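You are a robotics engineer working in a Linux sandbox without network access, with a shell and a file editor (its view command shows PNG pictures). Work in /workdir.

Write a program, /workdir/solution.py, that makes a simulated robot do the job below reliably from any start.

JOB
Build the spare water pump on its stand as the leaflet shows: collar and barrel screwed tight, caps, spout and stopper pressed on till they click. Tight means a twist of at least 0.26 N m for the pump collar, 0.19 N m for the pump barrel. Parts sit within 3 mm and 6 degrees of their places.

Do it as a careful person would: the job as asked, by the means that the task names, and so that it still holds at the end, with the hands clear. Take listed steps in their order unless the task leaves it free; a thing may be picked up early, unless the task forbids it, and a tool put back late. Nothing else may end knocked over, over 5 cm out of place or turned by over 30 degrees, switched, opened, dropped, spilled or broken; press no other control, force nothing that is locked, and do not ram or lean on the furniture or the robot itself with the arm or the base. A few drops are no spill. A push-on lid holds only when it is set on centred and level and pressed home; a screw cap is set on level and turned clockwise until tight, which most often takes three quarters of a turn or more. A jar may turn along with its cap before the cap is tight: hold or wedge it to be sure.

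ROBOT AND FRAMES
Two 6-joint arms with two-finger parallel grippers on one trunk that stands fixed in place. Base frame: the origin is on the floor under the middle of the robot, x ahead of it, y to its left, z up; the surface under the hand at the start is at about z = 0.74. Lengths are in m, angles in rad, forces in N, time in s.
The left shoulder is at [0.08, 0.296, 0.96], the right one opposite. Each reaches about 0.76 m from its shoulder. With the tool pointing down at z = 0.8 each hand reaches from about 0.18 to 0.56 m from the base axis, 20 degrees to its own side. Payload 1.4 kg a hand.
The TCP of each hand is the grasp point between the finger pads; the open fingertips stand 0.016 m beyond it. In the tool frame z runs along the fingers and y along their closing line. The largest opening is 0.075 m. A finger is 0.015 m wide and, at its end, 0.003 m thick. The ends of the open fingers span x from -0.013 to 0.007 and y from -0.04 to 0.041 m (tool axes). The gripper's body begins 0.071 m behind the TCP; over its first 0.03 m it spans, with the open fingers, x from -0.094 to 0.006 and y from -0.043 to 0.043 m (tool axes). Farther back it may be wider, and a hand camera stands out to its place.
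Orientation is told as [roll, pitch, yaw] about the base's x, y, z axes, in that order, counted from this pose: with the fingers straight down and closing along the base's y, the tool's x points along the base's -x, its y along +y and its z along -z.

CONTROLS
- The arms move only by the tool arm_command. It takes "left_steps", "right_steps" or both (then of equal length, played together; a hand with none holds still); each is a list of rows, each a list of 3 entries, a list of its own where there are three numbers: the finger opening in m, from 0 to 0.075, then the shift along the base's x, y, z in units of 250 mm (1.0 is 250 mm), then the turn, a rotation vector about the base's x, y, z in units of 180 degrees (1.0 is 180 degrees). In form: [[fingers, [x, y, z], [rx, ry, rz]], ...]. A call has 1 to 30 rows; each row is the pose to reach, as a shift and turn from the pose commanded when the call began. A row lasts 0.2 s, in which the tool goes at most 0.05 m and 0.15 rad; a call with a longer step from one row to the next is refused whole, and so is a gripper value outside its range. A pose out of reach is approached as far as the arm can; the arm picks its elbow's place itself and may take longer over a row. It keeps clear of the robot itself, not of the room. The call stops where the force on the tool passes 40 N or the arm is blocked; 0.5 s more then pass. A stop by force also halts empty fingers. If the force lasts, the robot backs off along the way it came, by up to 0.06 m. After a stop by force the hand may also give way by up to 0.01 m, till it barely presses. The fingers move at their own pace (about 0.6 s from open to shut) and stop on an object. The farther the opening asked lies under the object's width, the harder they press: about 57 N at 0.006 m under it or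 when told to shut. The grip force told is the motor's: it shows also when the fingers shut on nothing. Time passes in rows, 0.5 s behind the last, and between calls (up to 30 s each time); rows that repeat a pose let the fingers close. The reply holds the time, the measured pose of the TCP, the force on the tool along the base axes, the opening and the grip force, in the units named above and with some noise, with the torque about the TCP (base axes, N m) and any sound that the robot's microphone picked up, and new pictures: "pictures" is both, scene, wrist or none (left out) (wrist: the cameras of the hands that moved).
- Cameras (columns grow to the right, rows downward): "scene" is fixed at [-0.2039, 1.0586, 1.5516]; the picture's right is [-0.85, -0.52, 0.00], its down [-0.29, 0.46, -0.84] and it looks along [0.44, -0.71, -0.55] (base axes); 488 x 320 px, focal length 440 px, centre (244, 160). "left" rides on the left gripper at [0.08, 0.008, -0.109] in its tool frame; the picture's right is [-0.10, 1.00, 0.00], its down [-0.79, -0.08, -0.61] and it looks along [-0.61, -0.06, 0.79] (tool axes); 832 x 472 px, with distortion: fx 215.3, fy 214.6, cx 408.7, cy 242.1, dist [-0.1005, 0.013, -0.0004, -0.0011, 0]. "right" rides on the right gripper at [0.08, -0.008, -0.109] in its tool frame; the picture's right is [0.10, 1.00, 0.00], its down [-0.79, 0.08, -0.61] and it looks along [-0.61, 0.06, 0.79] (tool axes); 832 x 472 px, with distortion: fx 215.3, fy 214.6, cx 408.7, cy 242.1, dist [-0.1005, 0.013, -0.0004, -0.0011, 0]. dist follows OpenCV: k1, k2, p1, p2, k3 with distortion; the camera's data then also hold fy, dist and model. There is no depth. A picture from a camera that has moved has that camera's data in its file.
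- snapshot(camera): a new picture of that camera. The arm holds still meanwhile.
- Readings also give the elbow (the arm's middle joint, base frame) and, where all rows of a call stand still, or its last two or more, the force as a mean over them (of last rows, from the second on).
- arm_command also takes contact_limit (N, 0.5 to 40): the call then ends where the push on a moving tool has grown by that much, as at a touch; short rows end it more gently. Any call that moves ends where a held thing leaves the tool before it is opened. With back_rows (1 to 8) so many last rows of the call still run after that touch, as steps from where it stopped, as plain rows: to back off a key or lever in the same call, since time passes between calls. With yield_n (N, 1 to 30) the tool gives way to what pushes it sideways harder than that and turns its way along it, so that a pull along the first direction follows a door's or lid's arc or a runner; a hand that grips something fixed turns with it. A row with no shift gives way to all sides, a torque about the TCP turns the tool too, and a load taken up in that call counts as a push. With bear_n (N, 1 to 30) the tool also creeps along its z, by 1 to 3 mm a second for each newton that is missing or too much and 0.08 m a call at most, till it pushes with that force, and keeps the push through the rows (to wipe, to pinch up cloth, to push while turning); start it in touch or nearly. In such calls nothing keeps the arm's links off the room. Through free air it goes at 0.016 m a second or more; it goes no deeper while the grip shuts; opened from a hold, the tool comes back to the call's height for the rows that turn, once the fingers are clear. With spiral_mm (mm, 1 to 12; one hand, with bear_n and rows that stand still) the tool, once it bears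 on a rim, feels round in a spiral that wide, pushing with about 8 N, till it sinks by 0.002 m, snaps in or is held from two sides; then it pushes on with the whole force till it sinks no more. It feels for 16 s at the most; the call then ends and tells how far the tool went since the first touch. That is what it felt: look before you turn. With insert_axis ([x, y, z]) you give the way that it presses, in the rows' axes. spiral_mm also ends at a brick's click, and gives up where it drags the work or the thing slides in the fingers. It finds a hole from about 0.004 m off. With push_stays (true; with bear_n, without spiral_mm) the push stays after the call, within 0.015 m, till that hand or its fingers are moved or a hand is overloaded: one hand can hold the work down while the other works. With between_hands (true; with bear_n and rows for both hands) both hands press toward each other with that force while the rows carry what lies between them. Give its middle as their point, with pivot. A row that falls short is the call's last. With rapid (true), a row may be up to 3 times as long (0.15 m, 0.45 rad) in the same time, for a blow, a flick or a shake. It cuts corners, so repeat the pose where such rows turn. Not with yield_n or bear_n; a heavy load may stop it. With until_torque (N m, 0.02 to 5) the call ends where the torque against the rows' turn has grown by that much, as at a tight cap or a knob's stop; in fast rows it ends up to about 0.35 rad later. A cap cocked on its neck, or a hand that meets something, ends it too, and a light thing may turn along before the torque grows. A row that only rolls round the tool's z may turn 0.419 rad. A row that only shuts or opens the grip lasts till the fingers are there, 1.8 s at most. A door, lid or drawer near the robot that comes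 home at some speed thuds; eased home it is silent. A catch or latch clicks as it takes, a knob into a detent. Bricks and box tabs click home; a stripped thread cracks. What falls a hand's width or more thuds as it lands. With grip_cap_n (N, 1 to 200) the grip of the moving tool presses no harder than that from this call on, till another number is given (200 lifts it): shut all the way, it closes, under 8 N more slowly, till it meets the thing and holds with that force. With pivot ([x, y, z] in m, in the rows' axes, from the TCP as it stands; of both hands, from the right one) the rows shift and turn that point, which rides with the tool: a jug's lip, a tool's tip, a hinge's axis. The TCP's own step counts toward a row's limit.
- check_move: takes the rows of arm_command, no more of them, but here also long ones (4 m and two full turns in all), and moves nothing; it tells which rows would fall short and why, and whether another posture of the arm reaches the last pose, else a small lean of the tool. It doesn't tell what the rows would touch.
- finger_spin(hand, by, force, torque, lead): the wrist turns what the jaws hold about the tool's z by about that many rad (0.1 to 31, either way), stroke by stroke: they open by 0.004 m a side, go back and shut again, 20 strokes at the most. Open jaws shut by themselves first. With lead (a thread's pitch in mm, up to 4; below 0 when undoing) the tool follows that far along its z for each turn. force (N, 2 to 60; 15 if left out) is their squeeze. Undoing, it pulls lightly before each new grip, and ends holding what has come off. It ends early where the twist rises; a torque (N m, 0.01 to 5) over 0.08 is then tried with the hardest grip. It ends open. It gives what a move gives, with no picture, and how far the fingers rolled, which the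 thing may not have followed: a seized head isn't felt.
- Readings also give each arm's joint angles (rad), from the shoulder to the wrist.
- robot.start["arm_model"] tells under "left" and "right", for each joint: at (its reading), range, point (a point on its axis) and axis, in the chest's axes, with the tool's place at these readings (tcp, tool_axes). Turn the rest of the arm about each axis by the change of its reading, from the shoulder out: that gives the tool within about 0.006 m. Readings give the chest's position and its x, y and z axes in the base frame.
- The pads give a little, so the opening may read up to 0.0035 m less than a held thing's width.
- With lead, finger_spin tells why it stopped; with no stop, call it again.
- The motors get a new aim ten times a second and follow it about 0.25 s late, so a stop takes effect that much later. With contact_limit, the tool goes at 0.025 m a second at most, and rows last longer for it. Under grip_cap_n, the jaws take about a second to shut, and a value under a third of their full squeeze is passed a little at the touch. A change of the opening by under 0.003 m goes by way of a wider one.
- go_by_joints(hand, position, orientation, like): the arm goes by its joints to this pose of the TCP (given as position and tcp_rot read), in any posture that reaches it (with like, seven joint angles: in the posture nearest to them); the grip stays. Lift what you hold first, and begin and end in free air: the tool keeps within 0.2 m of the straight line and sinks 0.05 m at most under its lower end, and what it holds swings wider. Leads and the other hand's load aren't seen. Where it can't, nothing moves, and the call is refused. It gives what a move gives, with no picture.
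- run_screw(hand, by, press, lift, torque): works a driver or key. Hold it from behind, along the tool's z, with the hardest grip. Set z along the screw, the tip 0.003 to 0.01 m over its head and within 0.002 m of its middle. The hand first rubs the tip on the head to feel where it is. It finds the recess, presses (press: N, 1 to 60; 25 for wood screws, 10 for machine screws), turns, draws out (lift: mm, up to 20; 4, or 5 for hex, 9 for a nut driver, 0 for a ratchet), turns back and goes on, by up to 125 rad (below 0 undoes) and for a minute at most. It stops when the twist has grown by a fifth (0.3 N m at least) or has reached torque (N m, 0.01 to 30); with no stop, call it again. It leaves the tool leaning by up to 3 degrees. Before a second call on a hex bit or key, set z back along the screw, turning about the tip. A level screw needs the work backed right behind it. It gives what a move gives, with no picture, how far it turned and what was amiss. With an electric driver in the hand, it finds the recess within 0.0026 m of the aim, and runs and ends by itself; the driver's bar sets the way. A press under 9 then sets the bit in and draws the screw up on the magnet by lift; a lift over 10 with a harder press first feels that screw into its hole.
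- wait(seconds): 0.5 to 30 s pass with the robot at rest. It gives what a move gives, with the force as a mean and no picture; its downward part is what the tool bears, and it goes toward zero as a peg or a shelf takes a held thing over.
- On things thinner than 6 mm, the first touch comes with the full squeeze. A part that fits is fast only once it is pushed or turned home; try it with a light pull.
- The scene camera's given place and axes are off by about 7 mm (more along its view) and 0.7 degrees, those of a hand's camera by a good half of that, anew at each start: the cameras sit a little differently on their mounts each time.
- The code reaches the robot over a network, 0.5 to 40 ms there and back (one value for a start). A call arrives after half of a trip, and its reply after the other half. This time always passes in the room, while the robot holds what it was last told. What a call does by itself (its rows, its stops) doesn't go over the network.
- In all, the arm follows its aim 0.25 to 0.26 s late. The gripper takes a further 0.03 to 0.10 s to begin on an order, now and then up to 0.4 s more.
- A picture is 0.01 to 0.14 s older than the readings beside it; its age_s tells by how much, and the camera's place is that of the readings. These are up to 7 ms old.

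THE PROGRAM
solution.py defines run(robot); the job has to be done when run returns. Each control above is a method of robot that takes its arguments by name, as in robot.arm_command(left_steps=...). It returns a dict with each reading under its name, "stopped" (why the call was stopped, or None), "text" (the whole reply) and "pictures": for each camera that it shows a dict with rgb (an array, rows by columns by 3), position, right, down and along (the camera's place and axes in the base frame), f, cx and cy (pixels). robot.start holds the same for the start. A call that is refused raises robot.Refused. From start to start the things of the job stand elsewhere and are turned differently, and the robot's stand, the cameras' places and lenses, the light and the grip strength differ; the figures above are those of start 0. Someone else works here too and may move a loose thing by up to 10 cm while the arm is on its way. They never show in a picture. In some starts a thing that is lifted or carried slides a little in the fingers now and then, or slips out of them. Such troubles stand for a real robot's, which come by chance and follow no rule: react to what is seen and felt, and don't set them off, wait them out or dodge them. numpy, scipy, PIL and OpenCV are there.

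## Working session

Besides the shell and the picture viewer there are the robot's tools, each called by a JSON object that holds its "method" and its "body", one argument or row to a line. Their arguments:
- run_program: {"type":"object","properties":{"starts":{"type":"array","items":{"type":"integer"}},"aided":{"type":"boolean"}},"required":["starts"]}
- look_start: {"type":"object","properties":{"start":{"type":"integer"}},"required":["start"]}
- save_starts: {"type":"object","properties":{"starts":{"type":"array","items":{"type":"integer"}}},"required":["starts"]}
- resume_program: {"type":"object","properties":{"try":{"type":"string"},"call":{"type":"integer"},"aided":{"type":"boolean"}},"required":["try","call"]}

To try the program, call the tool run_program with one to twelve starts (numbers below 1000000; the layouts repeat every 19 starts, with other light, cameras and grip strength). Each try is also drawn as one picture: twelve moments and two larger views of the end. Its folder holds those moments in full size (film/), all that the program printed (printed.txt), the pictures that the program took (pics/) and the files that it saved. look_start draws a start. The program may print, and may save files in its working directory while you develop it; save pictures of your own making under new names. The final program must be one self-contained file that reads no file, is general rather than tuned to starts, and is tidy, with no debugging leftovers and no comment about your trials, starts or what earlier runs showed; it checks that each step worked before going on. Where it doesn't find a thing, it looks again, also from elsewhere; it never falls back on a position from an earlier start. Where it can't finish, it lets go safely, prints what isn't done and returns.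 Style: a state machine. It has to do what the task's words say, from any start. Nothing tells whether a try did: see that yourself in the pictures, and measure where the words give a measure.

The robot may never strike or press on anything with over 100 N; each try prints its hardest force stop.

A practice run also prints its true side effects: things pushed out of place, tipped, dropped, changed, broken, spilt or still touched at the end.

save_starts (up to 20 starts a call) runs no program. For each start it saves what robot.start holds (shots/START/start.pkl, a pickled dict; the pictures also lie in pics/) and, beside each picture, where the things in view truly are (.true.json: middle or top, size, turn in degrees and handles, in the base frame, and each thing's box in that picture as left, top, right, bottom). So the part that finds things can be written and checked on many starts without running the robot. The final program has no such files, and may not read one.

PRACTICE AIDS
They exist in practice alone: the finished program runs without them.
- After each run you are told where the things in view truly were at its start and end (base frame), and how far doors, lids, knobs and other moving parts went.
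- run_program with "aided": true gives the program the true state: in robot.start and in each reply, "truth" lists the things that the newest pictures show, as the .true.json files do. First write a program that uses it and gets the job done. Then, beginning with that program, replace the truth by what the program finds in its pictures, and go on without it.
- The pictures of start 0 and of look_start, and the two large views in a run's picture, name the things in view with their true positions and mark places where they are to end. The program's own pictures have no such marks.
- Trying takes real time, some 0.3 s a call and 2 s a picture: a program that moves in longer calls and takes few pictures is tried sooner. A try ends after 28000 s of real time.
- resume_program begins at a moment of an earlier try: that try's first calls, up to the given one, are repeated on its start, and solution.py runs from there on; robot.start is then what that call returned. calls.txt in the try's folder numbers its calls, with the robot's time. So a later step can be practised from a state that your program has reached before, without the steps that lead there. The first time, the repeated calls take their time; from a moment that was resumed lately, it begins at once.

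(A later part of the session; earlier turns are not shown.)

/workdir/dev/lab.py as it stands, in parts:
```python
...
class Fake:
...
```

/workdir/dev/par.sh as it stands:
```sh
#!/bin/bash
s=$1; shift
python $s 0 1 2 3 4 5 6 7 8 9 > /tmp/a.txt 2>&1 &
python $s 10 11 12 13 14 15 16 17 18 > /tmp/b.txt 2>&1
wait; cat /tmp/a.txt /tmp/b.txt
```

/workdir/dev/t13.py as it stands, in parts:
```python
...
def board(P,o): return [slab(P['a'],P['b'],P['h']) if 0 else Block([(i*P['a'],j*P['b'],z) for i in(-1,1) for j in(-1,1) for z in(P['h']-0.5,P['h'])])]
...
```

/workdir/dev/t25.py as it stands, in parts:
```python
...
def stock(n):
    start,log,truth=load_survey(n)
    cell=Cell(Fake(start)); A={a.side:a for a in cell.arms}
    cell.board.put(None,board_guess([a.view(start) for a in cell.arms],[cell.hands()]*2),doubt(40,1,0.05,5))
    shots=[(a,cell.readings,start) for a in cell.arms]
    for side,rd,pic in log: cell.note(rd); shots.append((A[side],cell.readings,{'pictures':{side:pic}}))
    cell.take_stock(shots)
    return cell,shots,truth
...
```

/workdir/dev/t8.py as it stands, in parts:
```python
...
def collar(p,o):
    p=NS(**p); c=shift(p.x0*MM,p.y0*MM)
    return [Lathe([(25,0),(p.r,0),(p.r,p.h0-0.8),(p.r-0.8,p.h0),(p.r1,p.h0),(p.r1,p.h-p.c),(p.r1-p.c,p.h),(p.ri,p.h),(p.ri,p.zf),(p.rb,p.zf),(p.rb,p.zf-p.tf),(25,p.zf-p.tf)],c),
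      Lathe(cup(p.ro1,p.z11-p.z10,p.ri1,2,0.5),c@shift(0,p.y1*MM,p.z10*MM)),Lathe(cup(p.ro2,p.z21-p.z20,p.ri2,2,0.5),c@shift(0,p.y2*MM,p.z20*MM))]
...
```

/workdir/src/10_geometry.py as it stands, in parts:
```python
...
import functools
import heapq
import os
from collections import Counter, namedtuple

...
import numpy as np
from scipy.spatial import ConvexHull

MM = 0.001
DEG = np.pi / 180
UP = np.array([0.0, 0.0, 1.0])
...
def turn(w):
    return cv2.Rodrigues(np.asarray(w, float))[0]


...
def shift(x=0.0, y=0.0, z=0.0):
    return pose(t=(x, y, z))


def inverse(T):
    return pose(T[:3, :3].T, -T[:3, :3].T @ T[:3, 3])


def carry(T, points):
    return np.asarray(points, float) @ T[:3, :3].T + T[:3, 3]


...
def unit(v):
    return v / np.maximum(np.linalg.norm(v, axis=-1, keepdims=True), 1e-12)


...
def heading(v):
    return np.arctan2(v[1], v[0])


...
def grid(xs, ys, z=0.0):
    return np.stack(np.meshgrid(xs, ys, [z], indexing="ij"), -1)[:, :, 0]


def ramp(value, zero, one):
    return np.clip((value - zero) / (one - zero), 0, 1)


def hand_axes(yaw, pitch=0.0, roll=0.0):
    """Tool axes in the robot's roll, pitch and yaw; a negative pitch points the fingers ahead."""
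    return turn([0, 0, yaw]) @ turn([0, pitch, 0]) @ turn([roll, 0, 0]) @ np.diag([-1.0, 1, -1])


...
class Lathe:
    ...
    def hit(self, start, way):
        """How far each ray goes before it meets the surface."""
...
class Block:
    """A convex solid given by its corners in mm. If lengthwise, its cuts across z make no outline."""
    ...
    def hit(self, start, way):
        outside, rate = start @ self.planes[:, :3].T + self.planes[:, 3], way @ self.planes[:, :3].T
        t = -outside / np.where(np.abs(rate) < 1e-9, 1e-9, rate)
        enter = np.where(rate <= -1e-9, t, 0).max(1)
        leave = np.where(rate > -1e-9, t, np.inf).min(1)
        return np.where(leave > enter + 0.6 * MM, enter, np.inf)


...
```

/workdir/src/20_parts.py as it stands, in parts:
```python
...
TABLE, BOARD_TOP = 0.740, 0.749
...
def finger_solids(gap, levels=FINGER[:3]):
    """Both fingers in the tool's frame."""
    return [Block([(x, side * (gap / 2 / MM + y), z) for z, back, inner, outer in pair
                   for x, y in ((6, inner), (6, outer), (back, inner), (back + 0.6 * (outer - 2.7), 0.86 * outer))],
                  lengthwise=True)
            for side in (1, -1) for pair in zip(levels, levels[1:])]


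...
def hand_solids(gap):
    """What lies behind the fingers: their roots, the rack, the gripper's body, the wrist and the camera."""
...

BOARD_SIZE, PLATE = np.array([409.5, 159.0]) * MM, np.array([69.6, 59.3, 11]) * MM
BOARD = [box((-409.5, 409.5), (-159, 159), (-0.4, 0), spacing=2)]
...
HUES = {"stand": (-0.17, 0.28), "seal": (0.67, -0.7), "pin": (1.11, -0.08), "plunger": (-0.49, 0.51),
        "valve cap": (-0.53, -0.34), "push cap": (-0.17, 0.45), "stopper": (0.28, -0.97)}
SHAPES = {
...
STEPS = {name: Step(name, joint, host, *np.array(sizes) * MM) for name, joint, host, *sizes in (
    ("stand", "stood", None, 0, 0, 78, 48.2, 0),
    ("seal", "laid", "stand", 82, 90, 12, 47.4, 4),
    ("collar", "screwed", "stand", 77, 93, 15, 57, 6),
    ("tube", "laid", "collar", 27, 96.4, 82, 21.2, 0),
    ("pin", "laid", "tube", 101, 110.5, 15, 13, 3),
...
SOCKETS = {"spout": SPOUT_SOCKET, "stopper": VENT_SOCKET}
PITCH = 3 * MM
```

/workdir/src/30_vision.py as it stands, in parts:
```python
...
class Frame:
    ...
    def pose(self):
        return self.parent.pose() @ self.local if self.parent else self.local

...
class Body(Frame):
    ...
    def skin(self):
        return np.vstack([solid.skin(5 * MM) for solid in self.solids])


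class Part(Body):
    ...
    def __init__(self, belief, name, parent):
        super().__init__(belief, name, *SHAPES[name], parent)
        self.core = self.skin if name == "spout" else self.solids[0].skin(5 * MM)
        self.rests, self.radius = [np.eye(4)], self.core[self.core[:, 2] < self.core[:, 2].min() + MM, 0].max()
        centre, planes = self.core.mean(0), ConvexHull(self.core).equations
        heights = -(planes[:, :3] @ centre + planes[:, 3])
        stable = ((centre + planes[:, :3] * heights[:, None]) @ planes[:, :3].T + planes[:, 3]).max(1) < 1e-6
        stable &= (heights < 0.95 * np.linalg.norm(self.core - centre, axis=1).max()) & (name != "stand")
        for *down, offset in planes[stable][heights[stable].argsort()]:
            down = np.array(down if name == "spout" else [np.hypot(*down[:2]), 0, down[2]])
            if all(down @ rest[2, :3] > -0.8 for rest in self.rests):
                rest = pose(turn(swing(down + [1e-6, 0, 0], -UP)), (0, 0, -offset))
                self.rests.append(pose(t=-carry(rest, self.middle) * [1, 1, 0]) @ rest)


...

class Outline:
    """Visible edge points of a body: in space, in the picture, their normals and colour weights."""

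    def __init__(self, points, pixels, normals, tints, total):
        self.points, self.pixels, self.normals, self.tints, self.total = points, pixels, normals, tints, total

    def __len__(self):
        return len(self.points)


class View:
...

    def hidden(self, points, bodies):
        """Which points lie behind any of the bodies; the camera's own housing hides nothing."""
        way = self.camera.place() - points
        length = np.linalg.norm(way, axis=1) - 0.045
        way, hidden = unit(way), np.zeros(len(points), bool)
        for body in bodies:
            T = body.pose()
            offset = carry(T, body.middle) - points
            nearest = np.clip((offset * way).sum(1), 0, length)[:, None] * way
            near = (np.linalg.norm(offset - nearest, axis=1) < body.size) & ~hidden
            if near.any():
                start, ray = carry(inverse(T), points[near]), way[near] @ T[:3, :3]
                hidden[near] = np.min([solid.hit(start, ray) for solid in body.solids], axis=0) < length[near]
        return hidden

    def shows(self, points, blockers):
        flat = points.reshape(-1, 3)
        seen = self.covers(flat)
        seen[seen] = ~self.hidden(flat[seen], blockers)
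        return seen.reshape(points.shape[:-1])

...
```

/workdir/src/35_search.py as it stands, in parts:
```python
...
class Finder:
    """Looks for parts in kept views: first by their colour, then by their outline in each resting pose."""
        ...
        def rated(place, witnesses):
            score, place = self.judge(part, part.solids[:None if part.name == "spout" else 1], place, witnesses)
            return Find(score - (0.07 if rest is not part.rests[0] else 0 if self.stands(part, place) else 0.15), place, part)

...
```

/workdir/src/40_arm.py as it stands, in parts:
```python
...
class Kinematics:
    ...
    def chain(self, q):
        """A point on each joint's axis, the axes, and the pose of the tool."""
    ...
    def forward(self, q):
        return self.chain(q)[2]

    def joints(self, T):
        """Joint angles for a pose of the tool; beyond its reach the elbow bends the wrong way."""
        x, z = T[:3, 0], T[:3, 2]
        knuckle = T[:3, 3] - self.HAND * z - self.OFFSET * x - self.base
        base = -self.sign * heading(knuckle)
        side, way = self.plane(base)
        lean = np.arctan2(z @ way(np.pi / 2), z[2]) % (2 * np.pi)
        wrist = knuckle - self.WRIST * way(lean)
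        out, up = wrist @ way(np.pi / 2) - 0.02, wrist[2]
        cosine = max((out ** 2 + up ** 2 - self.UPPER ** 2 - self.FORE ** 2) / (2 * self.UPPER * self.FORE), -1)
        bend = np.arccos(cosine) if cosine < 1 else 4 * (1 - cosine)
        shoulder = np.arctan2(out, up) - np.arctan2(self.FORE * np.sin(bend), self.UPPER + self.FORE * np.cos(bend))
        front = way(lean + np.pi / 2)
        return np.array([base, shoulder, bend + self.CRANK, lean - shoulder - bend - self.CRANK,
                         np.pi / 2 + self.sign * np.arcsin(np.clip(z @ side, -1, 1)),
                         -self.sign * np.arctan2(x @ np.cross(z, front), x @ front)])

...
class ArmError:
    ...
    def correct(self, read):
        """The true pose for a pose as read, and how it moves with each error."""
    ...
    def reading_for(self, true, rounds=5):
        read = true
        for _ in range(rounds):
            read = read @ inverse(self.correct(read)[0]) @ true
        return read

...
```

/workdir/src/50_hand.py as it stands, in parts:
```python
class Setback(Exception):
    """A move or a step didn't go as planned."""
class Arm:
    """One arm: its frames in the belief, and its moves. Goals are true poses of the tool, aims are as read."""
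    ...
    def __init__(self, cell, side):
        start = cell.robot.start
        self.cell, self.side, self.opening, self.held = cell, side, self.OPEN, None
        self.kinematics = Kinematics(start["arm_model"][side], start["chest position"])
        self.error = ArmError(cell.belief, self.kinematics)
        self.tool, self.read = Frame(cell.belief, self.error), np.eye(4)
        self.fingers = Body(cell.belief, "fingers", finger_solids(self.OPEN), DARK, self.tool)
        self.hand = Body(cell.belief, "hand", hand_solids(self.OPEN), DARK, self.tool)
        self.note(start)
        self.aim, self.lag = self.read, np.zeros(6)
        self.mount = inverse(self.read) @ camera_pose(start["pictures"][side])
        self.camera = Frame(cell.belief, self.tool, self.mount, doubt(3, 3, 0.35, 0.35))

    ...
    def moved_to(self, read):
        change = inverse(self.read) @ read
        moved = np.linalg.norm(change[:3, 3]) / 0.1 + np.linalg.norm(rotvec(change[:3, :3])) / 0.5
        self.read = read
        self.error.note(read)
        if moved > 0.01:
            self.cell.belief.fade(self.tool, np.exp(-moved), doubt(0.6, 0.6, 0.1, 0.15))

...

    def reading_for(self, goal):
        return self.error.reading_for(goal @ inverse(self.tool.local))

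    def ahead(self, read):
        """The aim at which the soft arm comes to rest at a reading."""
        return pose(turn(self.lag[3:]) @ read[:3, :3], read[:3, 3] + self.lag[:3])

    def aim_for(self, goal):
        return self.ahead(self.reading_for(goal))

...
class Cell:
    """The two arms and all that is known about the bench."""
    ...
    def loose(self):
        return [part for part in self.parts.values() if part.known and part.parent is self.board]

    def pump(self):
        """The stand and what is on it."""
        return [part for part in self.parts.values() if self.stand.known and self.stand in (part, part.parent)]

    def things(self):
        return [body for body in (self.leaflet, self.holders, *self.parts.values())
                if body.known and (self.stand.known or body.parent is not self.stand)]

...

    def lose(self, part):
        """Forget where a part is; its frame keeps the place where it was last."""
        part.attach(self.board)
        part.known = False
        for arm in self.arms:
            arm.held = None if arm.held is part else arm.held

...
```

```bash
cd /workdir; cat > src/60_plan.py <<'E'


# ---------------------------------------------------------------- keeping clear

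def lifted(T, height):
    return shift(z=height) @ T


class Shape:
    """The hand at an opening, and what it holds, as convex pieces in the tool's frame."""

    def __init__(self, gap, held=None):
        blocks = finger_solids(gap) + hand_solids(gap)
        if held:
            blocks.append(Block(carry(held.local, np.vstack([solid.hull for solid in held.solids])) / MM))
        planes = [np.unique(block.planes.round(6), axis=0) for block in blocks]
        self.planes = np.array([np.resize(piece, (max(map(len, planes)), 4)) for piece in planes])
        self.corners = np.vstack([block.hull for block in blocks])

    @staticmethod
    @functools.lru_cache(64)
    def empty(gap):
        return Shape(gap)

    def distances(self, points):
        return (self.planes[..., :3] @ points.T + self.planes[..., 3:]).max(1).min(0)


class Scene:
    """What one arm must keep clear of, as points. Each asks for some room and would like some more.

    The things in `close`, points in the base frame, are worked on and so may be come near."""

    TIGHT, WIDE, FAR = (0.3 * MM, 3 * MM), (3 * MM, 9 * MM), (12 * MM, 12 * MM)
    LINK, HIGHEST = 0.05, BOARD_TOP + 0.088
    PLATFORM = grid(np.arange(0.165, 0.05, -0.02), np.arange(-0.47, 0.48, 0.01), 0.858).reshape(-1, 3)
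    BACK = np.vstack([grid(np.arange(-0.7, 0.7, 0.02), [0.3], z)[:, 0] for z in np.arange(0, 0.18, 0.02)])
    RIM = BOARD[0].skin(3 * MM)[(abs(BOARD[0].skin(3 * MM)[:, :2]) > BOARD_SIZE - MM).any(1)]

    def __init__(self, cell, arm, without=(), close=()):
        self.arm, board, other = arm, cell.board.pose(), cell.other(arm)
        self.to_board = inverse(board)
        clouds = [(points, self.TIGHT) for points in (*close, carry(board, self.RIM))]
        for body in cell.things():
            if body is cell.leaflet:
                clouds.append((carry(body.pose(), body.skin * [1.2, 1, 1]), (7 * MM, 9 * MM)))
            elif body not in without and body is not arm.held:
                clouds.append((carry(body.pose(), body.skin), self.WIDE))
        columns = [each.kinematics.base * [1, 1, 0] + z * UP for each in cell.arms for z in np.arange(0.86, 1.02, 0.03)]
        clouds += [(self.PLATFORM, self.FAR), (carry(board, self.BACK), self.FAR),
                   (carry(other.pose(), hand_skin(round(other.gap, 2))), self.FAR),
                   (np.vstack([columns, other.kinematics.links(other.joints(), 1)]), (self.LINK + 0.01, 0.015))]
        self.points = np.vstack([points for points, _ in clouds])
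        self.asked, self.liked = np.vstack([np.tile(room, (len(points), 1)) for points, room in clouds]).T
        self.tree = cKDTree(self.points)

    def room(self, tool, shape, joints, enough=1.0):
        """The clearance of the arm: 0 is the least that will do and 1 is ample."""
        local, reach = carry(inverse(tool), self.points), self.asked + enough * self.liked
        near = (np.maximum(shape.corners.min(0) - local, local - shape.corners.max(0)).max(1) < reach).nonzero()[0]
        corners = carry(self.to_board @ tool, shape.corners)
        floor = np.where((abs(corners[:, :2]) < BOARD_SIZE).all(1), 0, TABLE - BOARD_TOP)
        gaps, nearest = self.tree.query(self.arm.kinematics.links(joints, 2), distance_upper_bound=0.16)
        nearest = nearest[gaps < 1]
        return min(((shape.distances(local[near]) - self.asked[near]) / self.liked[near]).min(initial=enough),
                   ((gaps[gaps < 1] - self.LINK - self.asked[nearest]) / self.liked[nearest]).min(initial=enough),
                   ((corners[:, 2] - floor).min() - self.TIGHT[0]) / self.TIGHT[1])


class Transit:
    """A way through free air, in straight stretches of the joints, above all that may stand on the bench."""

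    def __init__(self, cell, arm):
        self.arm, self.scene = arm, Scene(cell, arm)
        self.shape = Shape(max(arm.gap, arm.opening), arm.held)

    def probe(self, joints):
        """Where the hand is at these joint angles, its clearance, and its height over loose parts."""
        tool = self.arm.error.correct(self.arm.kinematics.forward(joints))[0]
        lowest = carry(tool, self.shape.corners)[:, 2].min()
        return tool, np.array([self.scene.room(tool, self.shape, joints, 5), (lowest - Scene.HIGHEST) / 0.012])

    def length(self, a, b):
        tools = [self.arm.kinematics.forward(q) for q in np.linspace(a, b, 4)]
        return sum(self.apart(*pair) for pair in zip(tools, tools[1:]))

    @staticmethod
    def apart(A, B):
        return np.linalg.norm(A[:3, 3] - B[:3, 3]) + 0.08 * np.linalg.norm(A[:3, :3] - B[:3, :3])

    def stretch(self, a, b, ends, care):
        """Joint angles along a stretch, closer together near things; None if it comes too near."""
        length, done, path = self.length(a, b) + 1e-6, 0, []
        while True:
            tool, room = self.probe(a + (b - a) * done)
            wanted = np.min([spare - 0.25 + care * self.apart(tool, end) * np.array([25, 40]) for end, spare in ends], 0)
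            if (room < np.minimum(wanted, [1.5 * care, 1])).any():
                return None
            path.append(a + (b - a) * done)
            if done == 1:
                return path[1:]
            done = min(1, done + np.interp(room[0], (0, 5), (0.007, 0.04)) / length)

    def stops(self, joints, tool):
        """Postures that lead away from an end: raised, leant back, drawn in, and moved aside."""
        home = self.arm.home
        return ([self.arm.joints_for(lifted(tool, height)) for height in (0.04, 0.09)]
                + [joints - [0, lean, 0, 0, 0, 0] for lean in (0.12, 0.3)]
                + [np.r_[joints[0], home[1:5], joints[5]], np.r_[joints[0], (joints + home)[1:5] / 2, joints[5]]]
                + [self.arm.joints_for(shift(*aside, 0.02) @ tool) for aside in 0.04 * np.vstack([np.eye(2), -np.eye(2)])])

    def path(self, goal):
        """The shortest chain of clear stretches, tried with less and less care."""
        nodes = [self.arm.joints(), self.arm.joints_for(goal)]
        ends = [self.probe(joints) for joints in nodes]
        nodes += [stop for joints, (tool, _) in zip(nodes, ends) for stop in self.stops(joints, tool)
                  if self.arm.kinematics.room(stop) > 0.03] + [self.arm.home]
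        for care in (1, 0.4, 0.1):
            queue, paths = [(0, 0, 0, 0)], {}
            while queue and 1 not in paths:
                _, cost, node, parent = heapq.heappop(queue)
                stretch = None if node in paths else self.stretch(nodes[parent], nodes[node], ends, care) if node else []
                if stretch is not None:
                    paths[node] = paths.get(parent, []) + stretch
                    for onward in set(range(len(nodes))) - set(paths):
                        total = cost + self.length(nodes[node], nodes[onward]) + 0.03
                        heapq.heappush(queue, (total + self.length(nodes[onward], nodes[1]), total, onward, node))
            if 1 in paths:
                return paths[1]
        raise Setback(f"no clear way for the {self.arm.side} arm")

    def go(self, goal):
        aims = [self.arm.ahead(self.arm.kinematics.forward(joints)) for joints in self.path(goal)]
        self.arm.go(aims + aims[-1:])


# ---------------------------------------------------------------- planning

SPINS = [pose(turn(k * 15 * DEG * UP)) for k in range(24)]
Hold = namedtuple("Hold", "cost tool")


@functools.lru_cache(None)
def holds(part):
    """Ways to hold a part: poses of the tool in its frame. For a round part one direction stands for all."""
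    step, found = STEPS[part.name], []
    for pitch in (0, 12, 24, 36, 50, 65, 80, -15, -50, -65):
        grip = pose(hand_axes(0, -pitch * DEG), step.grip * UP) @ shift(z=-11 * MM if abs(pitch) < 50 else -13.5 * MM)
        for spin in SPINS[:1] if part.round else SPINS:
            skins = [carry(inverse(lifted(spin @ grip, height)), part.skin) for height in (0, 0.01, 0.02, 0.03)]
            if (Shape.empty(step.width).distances(skins[0]).min() > -0.2 * MM
                    and Shape.empty(step.width + 0.012).distances(np.vstack(skins)).min() > 2.5 * MM):
                found.append(Hold(abs(pitch - 5) / 50 + 0.3 * (pitch < 0), spin @ grip))
    return found


class Stance(namedtuple("Stance", "cost arm hold site spin opening")):
    """How an arm takes or leaves a part at a site."""

    def target(self):
        return self.site.pose() @ self.spin

    def tool(self):
        return self.target() @ (inverse(self.arm.held.local) if self.arm.held else self.hold)

    def gate(self):
        """Where the move through free air ends."""
        return pose(t=self.site.way) @ self.tool()


def cost(option):
    return option.cost


def strain(kinematics, joints):
    """The cost of a posture: infinite if it's out of reach, small with a straight wrist."""
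    room = kinematics.room(joints)
    return np.inf if room < 0.03 else (1 - ramp(room, 0.03, 0.3)) ** 2 + 0.2 * (joints[4] - np.pi / 2) ** 2 + 0.05 * joints[5] ** 2


class Site:
    """A place where a part is taken or left, in any of some spins, which have their prices.

    `pose` tells where it is as now believed; the hand comes and goes along `way`."""

    OPENINGS = ((0.018, 0), (0.012, 0.15), (0.008, 0.4), (0.005, 1.0))

    def __init__(self, cell, part, pose, way, prices=None, close=None, seat=False):
        self.part, self.pose, self.way, self.seat, self.rated = part, pose, way, seat, {}
        self.prices = np.zeros(len(SPINS) if part.round else 1) if prices is None else prices
        without = [part] + (cell.pump() if close else [])
        self.scenes = {arm: Scene(cell, arm, without, close or ()) for arm in cell.arms}

    def rate(self, arm, tool):
        """The cost of having the tool there, and the opening to come with."""
        tools = [tool, lifted(tool, self.way[2] / 2), pose(t=self.way) @ tool]
        if arm.kinematics.room(arm.kinematics.joints(tool)) < -0.15:
            return np.inf, 0
        joints = np.linspace(arm.joints_for(tools[0]), arm.joints_for(tools[2]), 3)
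        posture, options = max(strain(arm.kinematics, q) for q in joints[::2]), [(np.inf, 0)]
        for extra, price in self.OPENINGS:
            opening, room = min(Arm.OPEN, STEPS[self.part.name].width + extra), 1
            if posture + price >= min(options)[0]:
                break
            for T, q in zip(tools, joints):
                room = min(room, self.scenes[arm].room(T, Shape.empty(opening), q)) if room > 0 else room
            options.append((posture + price + 2 * (1 - room) ** 2 if room > 0 else np.inf, opening))
        return min(options)

    def stance(self, arm, hold):
        place, options = self.pose(), [Stance(np.inf, arm, hold, self, None, 0)]
        for spin, price in zip(SPINS, self.prices):
            if price < min(options, key=cost).cost:
                key = arm, (np.rint(place @ spin @ hold * 1e4) + 0).tobytes()
                if key not in self.rated:
                    self.rated[key] = self.rate(arm, place @ spin @ hold)
                options.append(Stance(price + self.rated[key][0], arm, hold, self, spin, self.rated[key][1]))
        return min(options, key=cost)


Leg = namedtuple("Leg", "cost start end")
Stroke = namedtuple("Stroke", "cost stance sweep")


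class Planner:
    """Chooses arms, holds, places to put things down, and places to look from."""

    RELAY, NEAR, FAR = 2.5, 0.41, 0.53
    SPOTS = grid(np.arange(-0.39, 0.4, 0.015), np.arange(-0.3, 0.14, 0.015)).reshape(-1, 3)

    def __init__(self, cell):
        self.cell = cell

    def reaches(self, points):
        """How far points of the board are from each arm's base."""
        points = carry(self.cell.board.pose(), points)
        return np.stack([np.linalg.norm((points - arm.kinematics.base)[..., :2], axis=-1) for arm in self.cell.arms])

    def pump_skin(self):
        return [carry(part.pose(), part.skin) for part in self.cell.pump()]

    def source(self, part):
        top = carry(part.pose(), part.skin)[:, 2].max() - carry(part.pose(), STEPS[part.name].grip * UP)[2]
        close = [carry(body.pose(), body.skin) for body in self.cell.pump() if body is not part]
        return Site(self.cell, part, part.pose, (top + 0.028) * UP, close=close if part.parent is self.cell.stand else None)

    def seat(self, part, stand=None, collar=None, prices=None):
        """The part's place on the pump; given poses of the stand and the collar, on the pump as it will be."""
        cell, step = self.cell, STEPS[part.name]
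        close, place = self.pump_skin(), lambda: lifted(cell.seat(part), step.early)
        if stand is not None:
            future = stand @ collar
            close = [carry(lifted(future, STEPS[name].seat), cell.parts[name].skin) for name in ("collar", "barrel", "push cap")]
            place = lambda: lifted(future @ SOCKETS[part.name], step.seat - SOCKETS[part.name][2, 3])
        way = (step.mouth - step.seat - step.early + 0.022) * UP
        if part.name in SOCKETS:
            way = way + 0.012 * place()[:3, :3] @ unit(SOCKETS[part.name][:3, 3] * [1, 1, 0])
        return Site(cell, part, place, way, prices, close, seat=True)

    def spin_prices(self, stand):
        """What it will cost to fit the spout and the stopper, for each spin of the collar."""
        spout, stopper = (self.cell.parts[name] for name in SOCKETS)
        starts = self.starts(spout) if spout.known else self.anyhow(spout)
        costs = np.repeat([self.direct(starts, [self.seat(spout, stand, spin)]).cost
                           + self.direct(self.anyhow(stopper), [self.seat(stopper, stand, spin)]).cost
                           for spin in SPINS[::2]], 2).clip(0, 20)
        costs = np.array([np.roll(costs, k) for k in (0, 1, -1)])
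        return (costs.max(0) + costs.mean(0)) / 2

    def anyhow(self, part):
        return [Stance(hold.cost, arm, hold.tool, None, None, 0) for arm in self.cell.arms for hold in holds(part)]

    def starts(self, part, site=None):
        """The ways to take the part where it is, or at a site; if it's held, the way that it is held."""
        held = [Stance(0, arm, inverse(part.local), None, None, 0) for arm in self.cell.arms if arm.held is part]
        if held and not site:
            return held
        site = site or self.source(part)
        stances = [(site.stance(way.arm, way.hold), way.cost) for way in self.anyhow(part)]
        return [stance._replace(cost=stance.cost + price) for stance, price in stances if stance.cost < np.inf]

    @staticmethod
    def direct(starts, sites):
        """The cheapest way from any of the starts to any of the sites, without letting go."""
        best = Leg(np.inf, None, None)
        for start in sorted(starts, key=cost):
            for site in sites if start.cost < best.cost else ():
                end = site.stance(start.arm, start.hold)
                best = min(best, Leg(start.cost + end.cost, start, end), key=cost)
        return best

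    def spots(self, part, avoid=None, count=5):
        """Free places to stand a part on, well within reach of the arms and outside a polygon."""
        cell, size = self.cell, np.linalg.norm(part.skin[:, :2], axis=1).max()
        taken = np.vstack([carry(body.local, body.skin) for body in cell.loose() + [cell.holders] if body is not part])
        free = cKDTree(taken[:, :2]).query(self.SPOTS[:, :2])[0] - size
        floors = cell.floor(self.SPOTS[:, None] + (part.radius + 0.01) * Finder.RING)
        near, far = np.sort(self.reaches(self.SPOTS), axis=0)
        costs = 20 * np.maximum(far - 0.46, 0) + 3 * (1 - ramp(free, 0.012, 0.07)) ** 2 + 10 * np.maximum(0.3 - near, 0)
        costs[(free < 0.012) | (np.ptp(floors, axis=1) > 0) | (near > 0.5)
              | (carry(cell.board.pose(), self.SPOTS)[:, 0] < 0.235)] = np.inf
        if avoid is not None:
            costs[outside(avoid, self.SPOTS) < size + 0.03] = np.inf
        places = []
        while len(places) < count and costs.min() < np.inf:
            places.append(pose(t=self.SPOTS[costs.argmin()] + floors[costs.argmin(), 0] * UP))
            costs[np.linalg.norm(self.SPOTS - places[-1][:3, 3], axis=1) < 0.07] = np.inf
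        return places

    def spot(self, part, place, prices=None):
        return Site(self.cell, part, lambda: self.cell.board.pose() @ place, 0.035 * UP, prices)

    def route(self, part, prices=None):
        """The first leg of the part's way to its seat: straight there, or to where it is taken anew."""
        starts, seat = self.starts(part), self.seat(part, prices=prices)
        best = self.direct(starts, [seat])
        if best.cost < 2 * self.RELAY or part.name == "spout" or not starts:
            return best
        for place in self.spots(part):
            for spin in SPINS[:1] if part.round else SPINS[:12:3]:
                site = self.spot(part, place @ spin)
                leg = self.direct(starts, [site])
                if leg.cost + self.RELAY < best.cost:
                    onward = self.direct(self.starts(part, site), [seat])
                    best = min(best, leg._replace(cost=leg.cost + self.RELAY + onward.cost), key=cost)
        return best

    def aside(self, part, avoid=None):
        """A leg that takes the part to any free place."""
        prices = np.zeros(len(SPINS))
        return self.direct(self.starts(part), [self.spot(part, place, prices) for place in self.spots(part, avoid, 8)])

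    def workable(self):
        """Whether an arm can screw on the stand where it is, and reach both sockets."""
        stand = self.cell.stand
        return self.reaches(stand.local[:3, 3]).min() < self.NEAR + 0.025 and self.spin_prices(stand.pose()).min() < 8

    def lane(self, place):
        """The polygon that the stand's plate sweeps on its way to a place."""
        corners = self.cell.stand.solids[1].hull
        return ConvexHull(np.vstack([carry(T, corners) for T in (self.cell.stand.local, place)])[:, :2]).equations

    def berths(self):
        """Places for the stand within good reach, best first, with the parts that are in the way."""
        cell, stand, options = self.cell, self.cell.stand, []
        near, far = np.sort(self.reaches(self.SPOTS), axis=0)
        skins = {body: carry(body.local, body.skin[::5]) for body in cell.loose() + [cell.holders] if body is not stand}
        for point, reach in zip(self.SPOTS[(near < self.NEAR) & (near > 0.31)], far[(near < self.NEAR) & (near > 0.31)]):
            place = pose(stand.local[:3, :3], point)
            lane = self.lane(place)
            blockers = [body for body, skin in skins.items() if outside(lane, skin).min() < 0.012
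                        or np.linalg.norm((skin - point)[:, :2], axis=1).min() < 0.075]
            if ((abs(carry(place, stand.solids[1].hull)[:, :2]) < BOARD_SIZE - 5 * MM).all() and reach < self.FAR
                    and not {cell.holders, cell.parts["spout"]} & set(blockers)):
                options.append((len(blockers) + 6 * np.linalg.norm(point - stand.local[:3, 3]) + 5 * reach, place, blockers))
        return [option[1:] for option in sorted(options, key=lambda option: option[0])]

    def shove(self, place):
        """A leg that slides the stand to a place without turning it."""
        stand = self.cell.stand
        return self.direct(self.starts(stand), [self.spot(stand, place)])

    def stroke(self, part):
        """Where to grip a part from above so that it can be turned clockwise as far as possible."""
        site, options = self.source(part), []
        place, upright = pose(turn(heading(part.pose()[:, 0]) * UP), part.place()), holds(part)[0].cost
        site.pose = lambda: pose(self.cell.stand.pose()[:3, :3] @ turn(heading(part.local[:, 0]) * UP), part.place())
        for arm in self.cell.arms:
            for hold in holds(part):
                for spin in SPINS if part.round else SPINS[:1]:
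                    if hold.cost <= upright:
                        ratings = itertools.takewhile(lambda rating: rating[0] < np.inf, (
                            site.rating(arm, site.pose() @ spin @ SPINS[-k] @ hold.tool) for k in range(14)))
                        ratings = list(ratings)
                        if len(ratings) > 2:
                            options.append(Stroke(max(ratings)[0] - len(ratings), Stance(0, arm, hold.tool, site, spin, ratings[0][1]),
                                                  (len(ratings) - 1) * 15 * DEG))
        if not options:
            raise Setback(f"no arm can turn the {part.name}")
        return min(options, key=cost)

    def lookout(self, arm, point, avoid=()):
        """A pose from which an arm sees a point well, across the other camera's line of sight."""
        cell, other = self.cell, self.cell.other(arm)
        across, options = heading(other.camera.place() - point), []
        for bearing, (distance, height), aside in itertools.product(
                np.arange(24) * 15 * DEG, itertools.product((0.19, 0.23, 0.28, 0.34), (15 * DEG, 28 * DEG, 45 * DEG)), (0, -0.6, 0.6)):
            axes = hand_axes(bearing + np.pi + aside, height - 70 * DEG)
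            eye = point + distance * turn(bearing * UP) @ [np.cos(height), 0, np.sin(height)]
            tool = pose(axes, eye - axes @ arm.mount[:3, 3])
            price = (strain(arm.kinematics, arm.kinematics.joints(tool)) + 12 * distance + height
                     + 2.5 * np.cos(bearing - across) ** 2 + 0.3 * abs(aside))
            options += [Hold(price, tool)] if price < np.inf else []
        scene, shape, best = Scene(cell, arm, close=avoid), Shape.empty(Arm.OPEN), Hold(np.inf, None)
        around = point + 0.012 * np.vstack([np.eye(3), -np.eye(3)])
        blockers = [body for body in cell.things() + [other.fingers, other.hand] if body is not other.held]
        for price, tool in sorted(options, key=cost):
            joints = arm.joints_for(tool) if price < best.cost else None
            if (joints is not None and arm.kinematics.room(joints) > 0.05 and scene.room(tool, shape, joints, 2.5) >= 2.5
                    and carry(tool, shape.corners)[:, 2].min() > Scene.HIGHEST + 0.02):
                eye = carry(tool, arm.mount[:3, 3])
                shaded = hidden(eye, around + 0.03 * unit(eye - point), blockers).mean()
                best = min(best, Hold(price + 6 * shaded, tool), key=cost)
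        return best.tool


def outside(polygon, points):
    """How far points lie outside a convex polygon, seen from above."""
    return (points[:, :2] @ polygon[:, :2].T + polygon[:, 2]).max(1)
E
python - <<'E'
import re
def sub(p,a,b,n=1):
    s=open(p).read(); assert a in s,(p,a); open(p,'w').write(s.replace(a,b,n))
sub('/workdir/src/10_geometry.py',"import heapq\n","import heapq\nimport itertools\n")
sub('/workdir/src/10_geometry.py',"import ConvexHull","import ConvexHull, cKDTree")
sub('/workdir/src/20_parts.py',"""BOARD_SIZE, PLATE =""","""@functools.lru_cache(16)
def hand_skin(gap):
    return np.vstack([solid.skin(12 * MM) for solid in finger_solids(gap) + hand_solids(gap)])


BOARD_SIZE, PLATE =""")
p='/workdir/src/30_vision.py'
s=open(p).read()
a=s.index("    def hidden(self, points, bodies):"); b=s.index("    def shows(self")
s=s[:a]+'''    def hidden(self, points, bodies):
        return hidden(self.camera.place(), points, bodies)

'''+s[b:]
s=s.replace('''class Outline:''','''def hidden(eye, points, bodies):
    """Which points lie behind any of the bodies; the camera's own housing hides nothing."""
    length, way = np.linalg.norm(eye - points, axis=1) - 0.045, unit(eye - points)
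    behind = np.zeros(len(points), bool)
    for body in bodies:
        T = body.pose()
        offset = carry(T, body.middle) - points
        nearest = np.clip((offset * way).sum(1), 0, length)[:, None] * way
        near = (np.linalg.norm(offset - nearest, axis=1) < body.size) & ~behind
        if near.any():
            start, ray = carry(inverse(T), points[near]), way[near] @ T[:3, :3]
            behind[near] = np.min([solid.hit(start, ray) for solid in body.solids], axis=0) < length[near]
    return behind


class Outline:''')
s=s.replace('''        self.core = self.skin if name''','''        self.round = len(self.solids) == 1
        self.core = self.skin if name''')
open(p,'w').write(s)
sub('/workdir/src/40_arm.py','''    def joints(self, T):''','''    def links(self, q, first):
        """Points along the arm from one joint to the last."""
        points = self.chain(q)[0][first:5]
        return np.vstack([np.linspace(a, b, 7) for a, b in zip(points, points[1:])])

    def joints(self, T):''')
p='/workdir/src/50_hand.py'
sub(p,'''    def reading_for(self, goal):
        return self.error.reading_for(goal @ inverse(self.tool.local))
''','''    def reading_for(self, goal):
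        return self.error.reading_for(goal @ inverse(self.tool.local))

    def joints(self):
        return self.kinematics.joints(self.read)

    def joints_for(self, goal):
        return self.kinematics.joints(self.error.reading_for(goal, 1))
''')
sub(p,'''        self.mount = inverse''','''        outward = np.sign(self.kinematics.base[1]) * 35 * DEG
        self.home = self.kinematics.joints(pose(hand_axes(outward, -0.3), self.kinematics.base * [1, 1, 0]
                                                + turn(outward * UP) @ [0.28, 0, 1.02]))
        self.mount = inverse''')
sub(p,'''    def lose(self, part):''','''    def seat(self, part):
        """Where a part belongs: upright on the stand, over the part that takes it."""
        step = STEPS[part.name]
        host = np.eye(4) if step.host == "stand" else self.parts[step.host].local
        place = pose(turn(heading(host[:, 0]) * UP), host[:3, 3]) @ SOCKETS.get(part.name, np.eye(4))
        return self.stand.pose() @ lifted(place, step.seat - place[2, 3])

    def lose(self, part):''')
p='/workdir/src/60_plan.py'
sub(p,'''    def stance(self, arm, hold):
        place, options = self.pose(), [Stance(np.inf, arm, hold, self, None, 0)]
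        for spin, price in zip(SPINS, self.prices):
            if price < min(options, key=cost).cost:
                key = arm, (np.rint(place @ spin @ hold * 1e4) + 0).tobytes()
                if key not in self.rated:
                    self.rated[key] = self.rate(arm, place @ spin @ hold)
                options.append(Stance(price + self.rated[key][0], arm, hold, self, spin, self.rated[key][1]))
        return min(options, key=cost)
''','''    def rating(self, arm, tool):
        key = arm, np.rint(tool * 1e4).astype(int).tobytes()
        if key not in self.rated:
            self.rated[key] = self.rate(arm, tool)
        return self.rated[key]

    def stance(self, arm, hold):
        place, best = self.pose(), Stance(np.inf, arm, hold, self, None, 0)
        for spin, price in zip(SPINS, self.prices):
            if price < best.cost:
                rating, opening = self.rating(arm, place @ spin @ hold)
                best = min(best, Stance(price + rating, arm, hold, self, spin, opening), key=cost)
        return best
''')
E
cd dev; cat > mk.py <<'E'
from t25 import *
import types
for n in map(int,sys.argv[1:]):
    cell,shots,truth=stock(n)
    st={'board':cell.board.local,'leaflet':cell.leaflet.local,'parts':{k:p.local for k,p in cell.parts.items()},'err':[a.error.values for a in cell.arms],'start':{k:(v if k!='pictures' else {s:{a:(b if a!='rgb' else b[:4,:4]) for a,b in q.items()} for s,q in v.items()}) for k,v in cell.robot.start.items()}}
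    pickle.dump(st,open(f'/workdir/ck/stock{n}.pkl','wb'))
E
./par.sh mk.py; cat > t30.py <<'E'
from lab import *
def quick(n,robot=None):
    st=pickle.load(open(f'/workdir/ck/stock{n}.pkl','rb'))
    cell=Cell(robot(st['start']) if robot else Fake(st['start'])); cell.board.local=st['board']; cell.leaflet.local=st['leaflet']; cell.leaflet.known=cell.holders.known=True
    for k,T in st['parts'].items(): cell.parts[k].local=T; cell.parts[k].known=True
    for a,v in zip(cell.arms,st['err']):
        a.error.values=v; a.moved_to(a.kinematics.forward(a.home)); a.aim=a.read
    return cell
def pitch(h): return round(float(np.degrees(np.arcsin(np.clip(-h[2,0],-1,1)))))
def desc(leg): return 'NONE' if leg.cost==np.inf else '%s%d%s %.1f'%(leg.start.arm.side[0].upper(),pitch(leg.start.hold),'' if leg.end.site.seat else '>',leg.cost)
if __name__=='__main__':
  for n in map(int,sys.argv[1:]):
    cell=quick(n); P=Planner(cell); t=time.time()
    if n==0: print({k:(len(holds(p)),sorted({pitch(h.tool) for h in holds(p)})) for k,p in cell.parts.items()}, time.time()-t)
    t=time.time(); pr=P.spin_prices(cell.stand.pose())
    print(n,P.reaches(cell.stand.local[:3,3]).round(2),pr[::2].round(1),'t %.1f'%(time.time()-t),flush=True)
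E
./par.sh t30.py
```

```text
{'stand': (228, [-65, -50, -15, 0, 12, 24, 36, 50, 65, 80]), 'seal': (10, [-65, -50, -15, 0, 12, 24, 36, 50, 65, 80]), 'collar': (108, [-65, -50, -15, 0, 12, 24, 36, 50, 65, 80]), 'tube': (10, [-65, -50, -15, 0, 12, 24, 36, 50, 65, 80]), 'pin': (10, [-65, -50, -15, 0, 12, 24, 36, 50, 65, 80]), 'valve cap': (10, [-65, -50, -15, 0, 12, 24, 36, 50, 65, 80]), 'spring': (10, [-65, -50, -15, 0, 12, 24, 36, 50, 65, 80]), 'bellows': (10, [-65, -50, -15, 0, 12, 24, 36, 50, 65, 80]), 'plunger': (10, [-65, -50, -15, 0, 12, 24, 36, 50, 65, 80]), 'barrel': (10, [-65, -50, -15, 0, 12, 24, 36, 50, 65, 80]), 'push cap': (10, [-65, -50, -15, 0, 12, 24, 36, 50, 65, 80]), 'spout': (30, [-65, -50, -15, 0, 12, 24, 36, 50, 65, 80]), 'stopper': (10, [-65, -50, -15, 0, 12, 24, 36, 50, 65, 80])} 0.982994794845581
0 [0.41 0.59] [16.8 20.  20.  20.  20.  14.   1.6  1.   1.   0.9  0.9  1. ] t 4.8
1 [0.31 0.41] [20. 20. 20. 20. 20. 20. 20. 20. 20. 20. 20. 20.] t 5.7
2 [0.39 0.42] [ 1.8 17.  20.  20.  14.1  2.1  1.6 16.9 20.  20.  14.   1.9] t 7.0
3 [0.5  0.53] [20.  20.  20.  20.  20.  20.  20.  20.  14.1  1.9 16.8 20. ] t 7.6
4 [0.45 0.45] [16.9 20.  20.  20.  20.  20.  14.1  1.9  1.4  1.3  1.2  1.4] t 6.4
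5 [0.39 0.58] [ 0.9  0.8  0.7  2.  17.  20.  20.  20.  13.9  1.4  0.8  0.9] t 4.7
6 [0.43 0.53] [16.8 20.  20.  20.  13.9  1.5  1.   1.   0.9  0.9  0.8  0.7] t 4.7
7 [0.35 0.55] [20.  13.9  1.8  2.4 17.1 20.  20.  20.  13.9  1.8 17.  20. ] t 3.6
8 [0.44 0.62] [20.  20.  20.  13.8  1.3  1.   1.   0.9  1.   1.  16.8 20. ] t 4.4
9 [0.44 0.66] [ 0.9  1.   1.  16.8 20.  20.  20.  20.  20.  13.7  1.   1. ] t 4.8
10 [0.41 0.43] [17.1 20.  14.1  2.3  2.   1.7  1.9  1.9  1.8  1.7  1.9  2.4] t 7.5
11 [0.36 0.48] [16.9 20.  20.  20.  20.  20.  20.  13.6  0.7  0.7  0.7  1.2] t 6.0
12 [0.6  0.51] [ 2.1 17.  20.  20.  20.  20.  20.  20.  20.  20.  20.  14.1] t 6.7
13 [0.43 0.52] [20.  20.  20.  20.  20.  20.  20.  13.9  1.7  1.6 16.9 20. ] t 5.1
14 [0.58 0.56] [17.  20.  20.  20.  20.  20.  20.  20.  20.  20.  14.5  3.2] t 4.7
15 [0.48 0.6 ] [ 1.7 17.  20.  20.  20.  20.  13.9  2.3 17.1 20.  20.  13.8] t 6.5
16 [0.46 0.41] [ 1.6 17.  20.  20.  14.2  2.3  1.9  1.5  1.   0.9  0.8  1. ] t 6.3
17 [0.51 0.53] [20.  20.  20.  14.   2.2  3.8 17.3 20.  14.1  2.  16.9 20. ] t 7.1
18 [0.42 0.47] [ 1.3  0.9  0.7  0.8  1.6 17.  20.  20.  20.  20.  20.  13.8] t 7.9
```

```bash
cd /workdir/dev; cat > t31.py <<'E'
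from t30 import *
def az(h): return round(heading(h[:,1])/DEG-90)
for n in map(int,sys.argv[1:]):
    cell=quick(n); P=Planner(cell); sp,st=cell.parts['spout'],cell.parts['stopper']
    if n==1: print([(pitch(h.tool),az(h.tool)) for h in holds(sp)])
    S=P.starts(sp); print(n,'starts',[(s.arm.side[0],pitch(s.hold),az(s.hold),round(s.cost,1)) for s in S])
    for k in range(0,24,2):
        site=P.seat(sp,cell.stand.pose(),SPINS[k]); a=P.direct(S,[site]); b=P.direct(P.anyhow(st),[P.seat(st,cell.stand.pose(),SPINS[k])]); c=P.direct(P.anyhow(sp),[site])
        print(round(heading(-site.pose()[:,1])/DEG),desc(a),'| any',desc(c),az(c.start.hold) if c.start else '','| stopper',desc(b))
E
python t31.py 1 7
```

```text
[(0, 90), (0, -90), (12, 90), (12, -90), (24, 90), (24, -90), (36, 90), (36, -90), (50, 90), (50, -90), (65, -120), (65, -105), (65, -90), (65, -75), (65, -60), (80, -120), (80, -105), (80, -90), (80, -75), (80, -60), (-15, 75), (-15, 90), (-15, -255), (-15, -90), (-50, 75), (-50, 90), (-50, -255), (-65, 75), (-65, 90), (-65, -255)]
1 starts [('l', 0, 90, np.float64(0.1)), ('l', 12, 90, np.float64(0.2)), ('l', -15, -255, np.float64(1.2)), ('r', 0, 90, np.float64(0.1)), ('r', 12, 90, np.float64(0.2)), ('r', -15, 75, np.float64(0.7)), ('r', -15, 90, np.float64(0.7)), ('r', -15, -255, np.float64(0.7))]
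-34 NONE | any L0 0.1 -90 | stopper R0 0.2
-4 NONE | any L0 0.1 -90 | stopper R0 0.2
26 NONE | any L0 0.2 -90 | stopper L0 0.2
56 NONE | any R12 0.1 -90 | stopper L0 0.1
86 NONE | any R12 0.2 -90 | stopper L0 0.1
116 NONE | any R12 0.2 -90 | stopper L0 0.1
146 NONE | any R12 0.3 -90 | stopper L0 0.1
176 NONE | any R0 0.3 -90 | stopper L0 0.1
-154 NONE | any L0 0.2 -90 | stopper L0 0.1
-124 NONE | any L0 0.2 -90 | stopper L0 0.2
-94 NONE | any L0 0.1 -90 | stopper L0 0.3
-64 NONE | any L0 0.1 -90 | stopper R0 0.4
7 starts [('l', 0, 90, np.float64(0.2)), ('l', 12, 90, np.float64(0.2)), ('l', -15, -90, np.float64(1.5)), ('r', 0, 90, np.float64(0.1)), ('r', 12, 90, np.float64(0.2)), ('r', -15, 75, np.float64(0.7)), ('r', -15, 90, np.float64(0.7)), ('r', -15, -255, np.float64(0.7))]
-180 NONE | any L24 0.5 90 | stopper L0 0.1
-150 L-15 1.7 | any R24 0.5 90 | stopper L0 0.1
-120 L-15 1.6 | any L0 0.2 -90 | stopper L0 0.2
-90 L-15 2.3 | any L0 0.1 -90 | stopper L0 0.2
-60 NONE | any L12 0.2 -90 | stopper L36 0.7
-30 NONE | any L12 0.1 -90 | stopper L36 0.6
0 NONE | any L12 0.2 -90 | stopper L36 0.7
30 NONE | any L0 0.2 -90 | stopper L0 0.2
60 L-15 1.6 | any L0 0.2 -90 | stopper L0 0.2
90 L-15 1.7 | any L0 0.3 -90 | stopper L0 0.1
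120 NONE | any L24 0.5 90 | stopper L0 0.1
150 NONE | any L24 0.4 90 | stopper L0 0.1
```

```bash
cd /workdir; cat > dev/ed.py <<'E'
import glob
def sub(p,a,b,n=1):
    p=glob.glob(f'/workdir/src/{p}*.py')[0]; s=open(p).read(); assert s.count(a)>=1,(p,a); assert n!=1 or s.count(a)==1,('ambiguous',p,a); open(p,'w').write(s.replace(a,b))
def between(p,a,b,new):
    p=glob.glob(f'/workdir/src/{p}*.py')[0]; s=open(p).read(); i=s.index(a); j=s.index(b,i) if b else len(s); open(p,'w').write(s[:i]+new+s[j:])
E
cd dev; python - <<'E'
from ed import *
between('60','    step, found = STEPS[part.name], []','    return found','''    step, found = STEPS[part.name], []
    points = [step.grip * UP] + [SPOUT_BEND] * (part.name == "spout")
    for point, pitch in itertools.product(points, (0, 12, 24, 36, 50, 65, 80, -15, -50, -65)):
        for spin in SPINS[:1] if part.round else SPINS:
            tool = pose(t=point) @ spin @ pose(hand_axes(0, -pitch * DEG)) @ shift(z=-PAD - 2.5 * MM * (abs(pitch) > 45))
            skins = [carry(inverse(lifted(tool, height)), part.skin) for height in (0, 0.01, 0.02, 0.03)]
            if (Shape.empty(step.width).distances(skins[0]).min() > -0.2 * MM
                    and Shape.empty(step.width + 0.012).distances(np.vstack(skins)).min() > 2.5 * MM):
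                found.append(Hold(abs(pitch - 5) / 50 + 0.3 * (pitch < 0) + 0.5 * (point is SPOUT_BEND), tool))
''')
sub('20','PITCH = 3 * MM','SPOUT_BEND = np.array([0, -6, 57.5]) * MM\nPITCH, PAD = 3 * MM, 11 * MM')
E
python t31.py 1 | cut -c1-400; ./par.sh t30.py | cut -c1-200
```

```text
[(0, 90), (0, -90), (12, 90), (12, -90), (24, 90), (24, -90), (36, 90), (36, -90), (50, 90), (50, -90), (65, -120), (65, -105), (65, -90), (65, -75), (65, -60), (80, -120), (80, -105), (80, -90), (80, -75), (80, -60), (-15, 75), (-15, 90), (-15, -255), (-15, -90), (-50, 75), (-50, 90), (-50, -255), (-65, 75), (-65, 90), (-65, -255), (0, 90), (0, -90), (12, 90), (12, -90), (24, 90), (24, -90), (36,
1 starts [('l', 0, 90, np.float64(0.1)), ('l', 12, 90, np.float64(0.2)), ('l', -15, -255, np.float64(1.2)), ('l', 0, 90, np.float64(0.6)), ('l', 12, 90, np.float64(0.7)), ('r', 0, 90, np.float64(0.1)), ('r', 12, 90, np.float64(0.2)), ('r', -15, 75, np.float64(0.7)), ('r', -15, 90, np.float64(0.7)), ('r', -15, -255, np.float64(0.7)), ('r', 0, 90, np.float64(0.6)), ('r', 12, 90, np.float64(0.7)), ('
-34 R0 1.1 | any L0 0.1 -90 | stopper R0 0.2
-4 R0 1.9 | any L0 0.1 -90 | stopper R0 0.2
26 L0 1.3 | any L0 0.2 -90 | stopper L0 0.2
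56 L12 0.8 | any R12 0.1 -90 | stopper L0 0.1
86 L12 0.7 | any R12 0.2 -90 | stopper L0 0.1
116 L12 0.7 | any R12 0.2 -90 | stopper L0 0.1
146 L12 0.7 | any R12 0.3 -90 | stopper L0 0.1
176 L12 0.7 | any R0 0.3 -90 | stopper L0 0.1
-154 R12 0.7 | any L0 0.2 -90 | stopper L0 0.1
-124 R12 0.7 | any L0 0.2 -90 | stopper L0 0.2
-94 R12 0.7 | any L0 0.1 -90 | stopper L0 0.3
-64 R12 0.7 | any L0 0.1 -90 | stopper R0 0.4
{'stand': (228, [-65, -50, -15, 0, 12, 24, 36, 50, 65, 80]), 'seal': (10, [-65, -50, -15, 0, 12, 24, 36, 50, 65, 80]), 'collar': (108, [-65, -50, -15, 0, 12, 24, 36, 50, 65, 80]), 'tube': (10, [-65, -
0 [0.41 0.59] [16.8 20.  20.  20.  20.  14.   1.6  1.   1.   0.9  0.9  1. ] t 4.0
1 [0.31 0.41] [1.3 2.  1.9 1.3 0.9 0.8 0.8 0.8 0.8 0.8 1.  1.1] t 5.6
2 [0.39 0.42] [ 0.9  1.1  1.1  2.   2.3  2.1  1.6 16.9 13.8  1.2  1.   0.9] t 7.0
3 [0.5  0.53] [20.  20.  20.  20.  20.  20.  20.  20.  14.1  1.9 16.8 20. ] t 7.8
4 [0.45 0.45] [ 1.9 17.  20.  20.  20.  20.  14.   1.7  1.3  1.2  1.   1.3] t 6.4
5 [0.39 0.58] [ 0.9  0.8  0.7  1.7 17.  20.  20.  20.  13.8  1.2  0.8  0.9] t 4.7
6 [0.43 0.53] [16.8 20.  20.  20.  13.9  1.5  1.   1.   0.9  0.9  0.8  0.7] t 4.8
7 [0.35 0.55] [ 0.8  0.9  1.   2.3 17.1 20.  20.  20.  13.7  1.   0.9  0.8] t 3.9
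8 [0.44 0.62] [20.  20.  20.  13.8  1.3  1.   1.   0.9  1.   1.   2.3 17.1] t 4.2
9 [0.44 0.66] [ 0.9  1.   1.   2.  17.  20.  20.  20.  20.  13.7  1.   1. ] t 4.0
10 [0.41 0.43] [16.9 20.  13.9  1.5  1.1  0.9  1.1  1.1  1.   0.9  1.1  1.3] t 7.4
11 [0.36 0.48] [16.9 20.  20.  20.  20.  20.  20.  13.6  0.7  0.7  0.7  1.2] t 5.7
12 [0.6  0.51] [ 2.1 17.  20.  20.  20.  20.  20.  20.  20.  20.  20.  14.1] t 8.1
13 [0.43 0.52] [20.  20.  20.  20.  20.  20.  20.  13.9  1.6  1.5 16.9 20. ] t 5.9
14 [0.58 0.56] [17.  20.  20.  20.  20.  20.  20.  20.  20.  20.  14.5  3.2] t 5.2
15 [0.48 0.6 ] [ 1.7 17.  20.  20.  20.  20.  13.9  2.3 17.1 20.  20.  13.8] t 7.4
16 [0.46 0.41] [ 1.6 17.  20.  20.  14.2  2.3  1.9  1.5  1.   0.9  0.8  1. ] t 6.3
17 [0.51 0.53] [20.  20.  20.  14.   2.2  3.8 17.3 20.  14.1  2.  16.9 20. ] t 6.7
18 [0.42 0.47] [ 1.3  0.9  0.7  0.8  1.6 17.  20.  20.  20.  20.  20.  13.8] t 6.4
```

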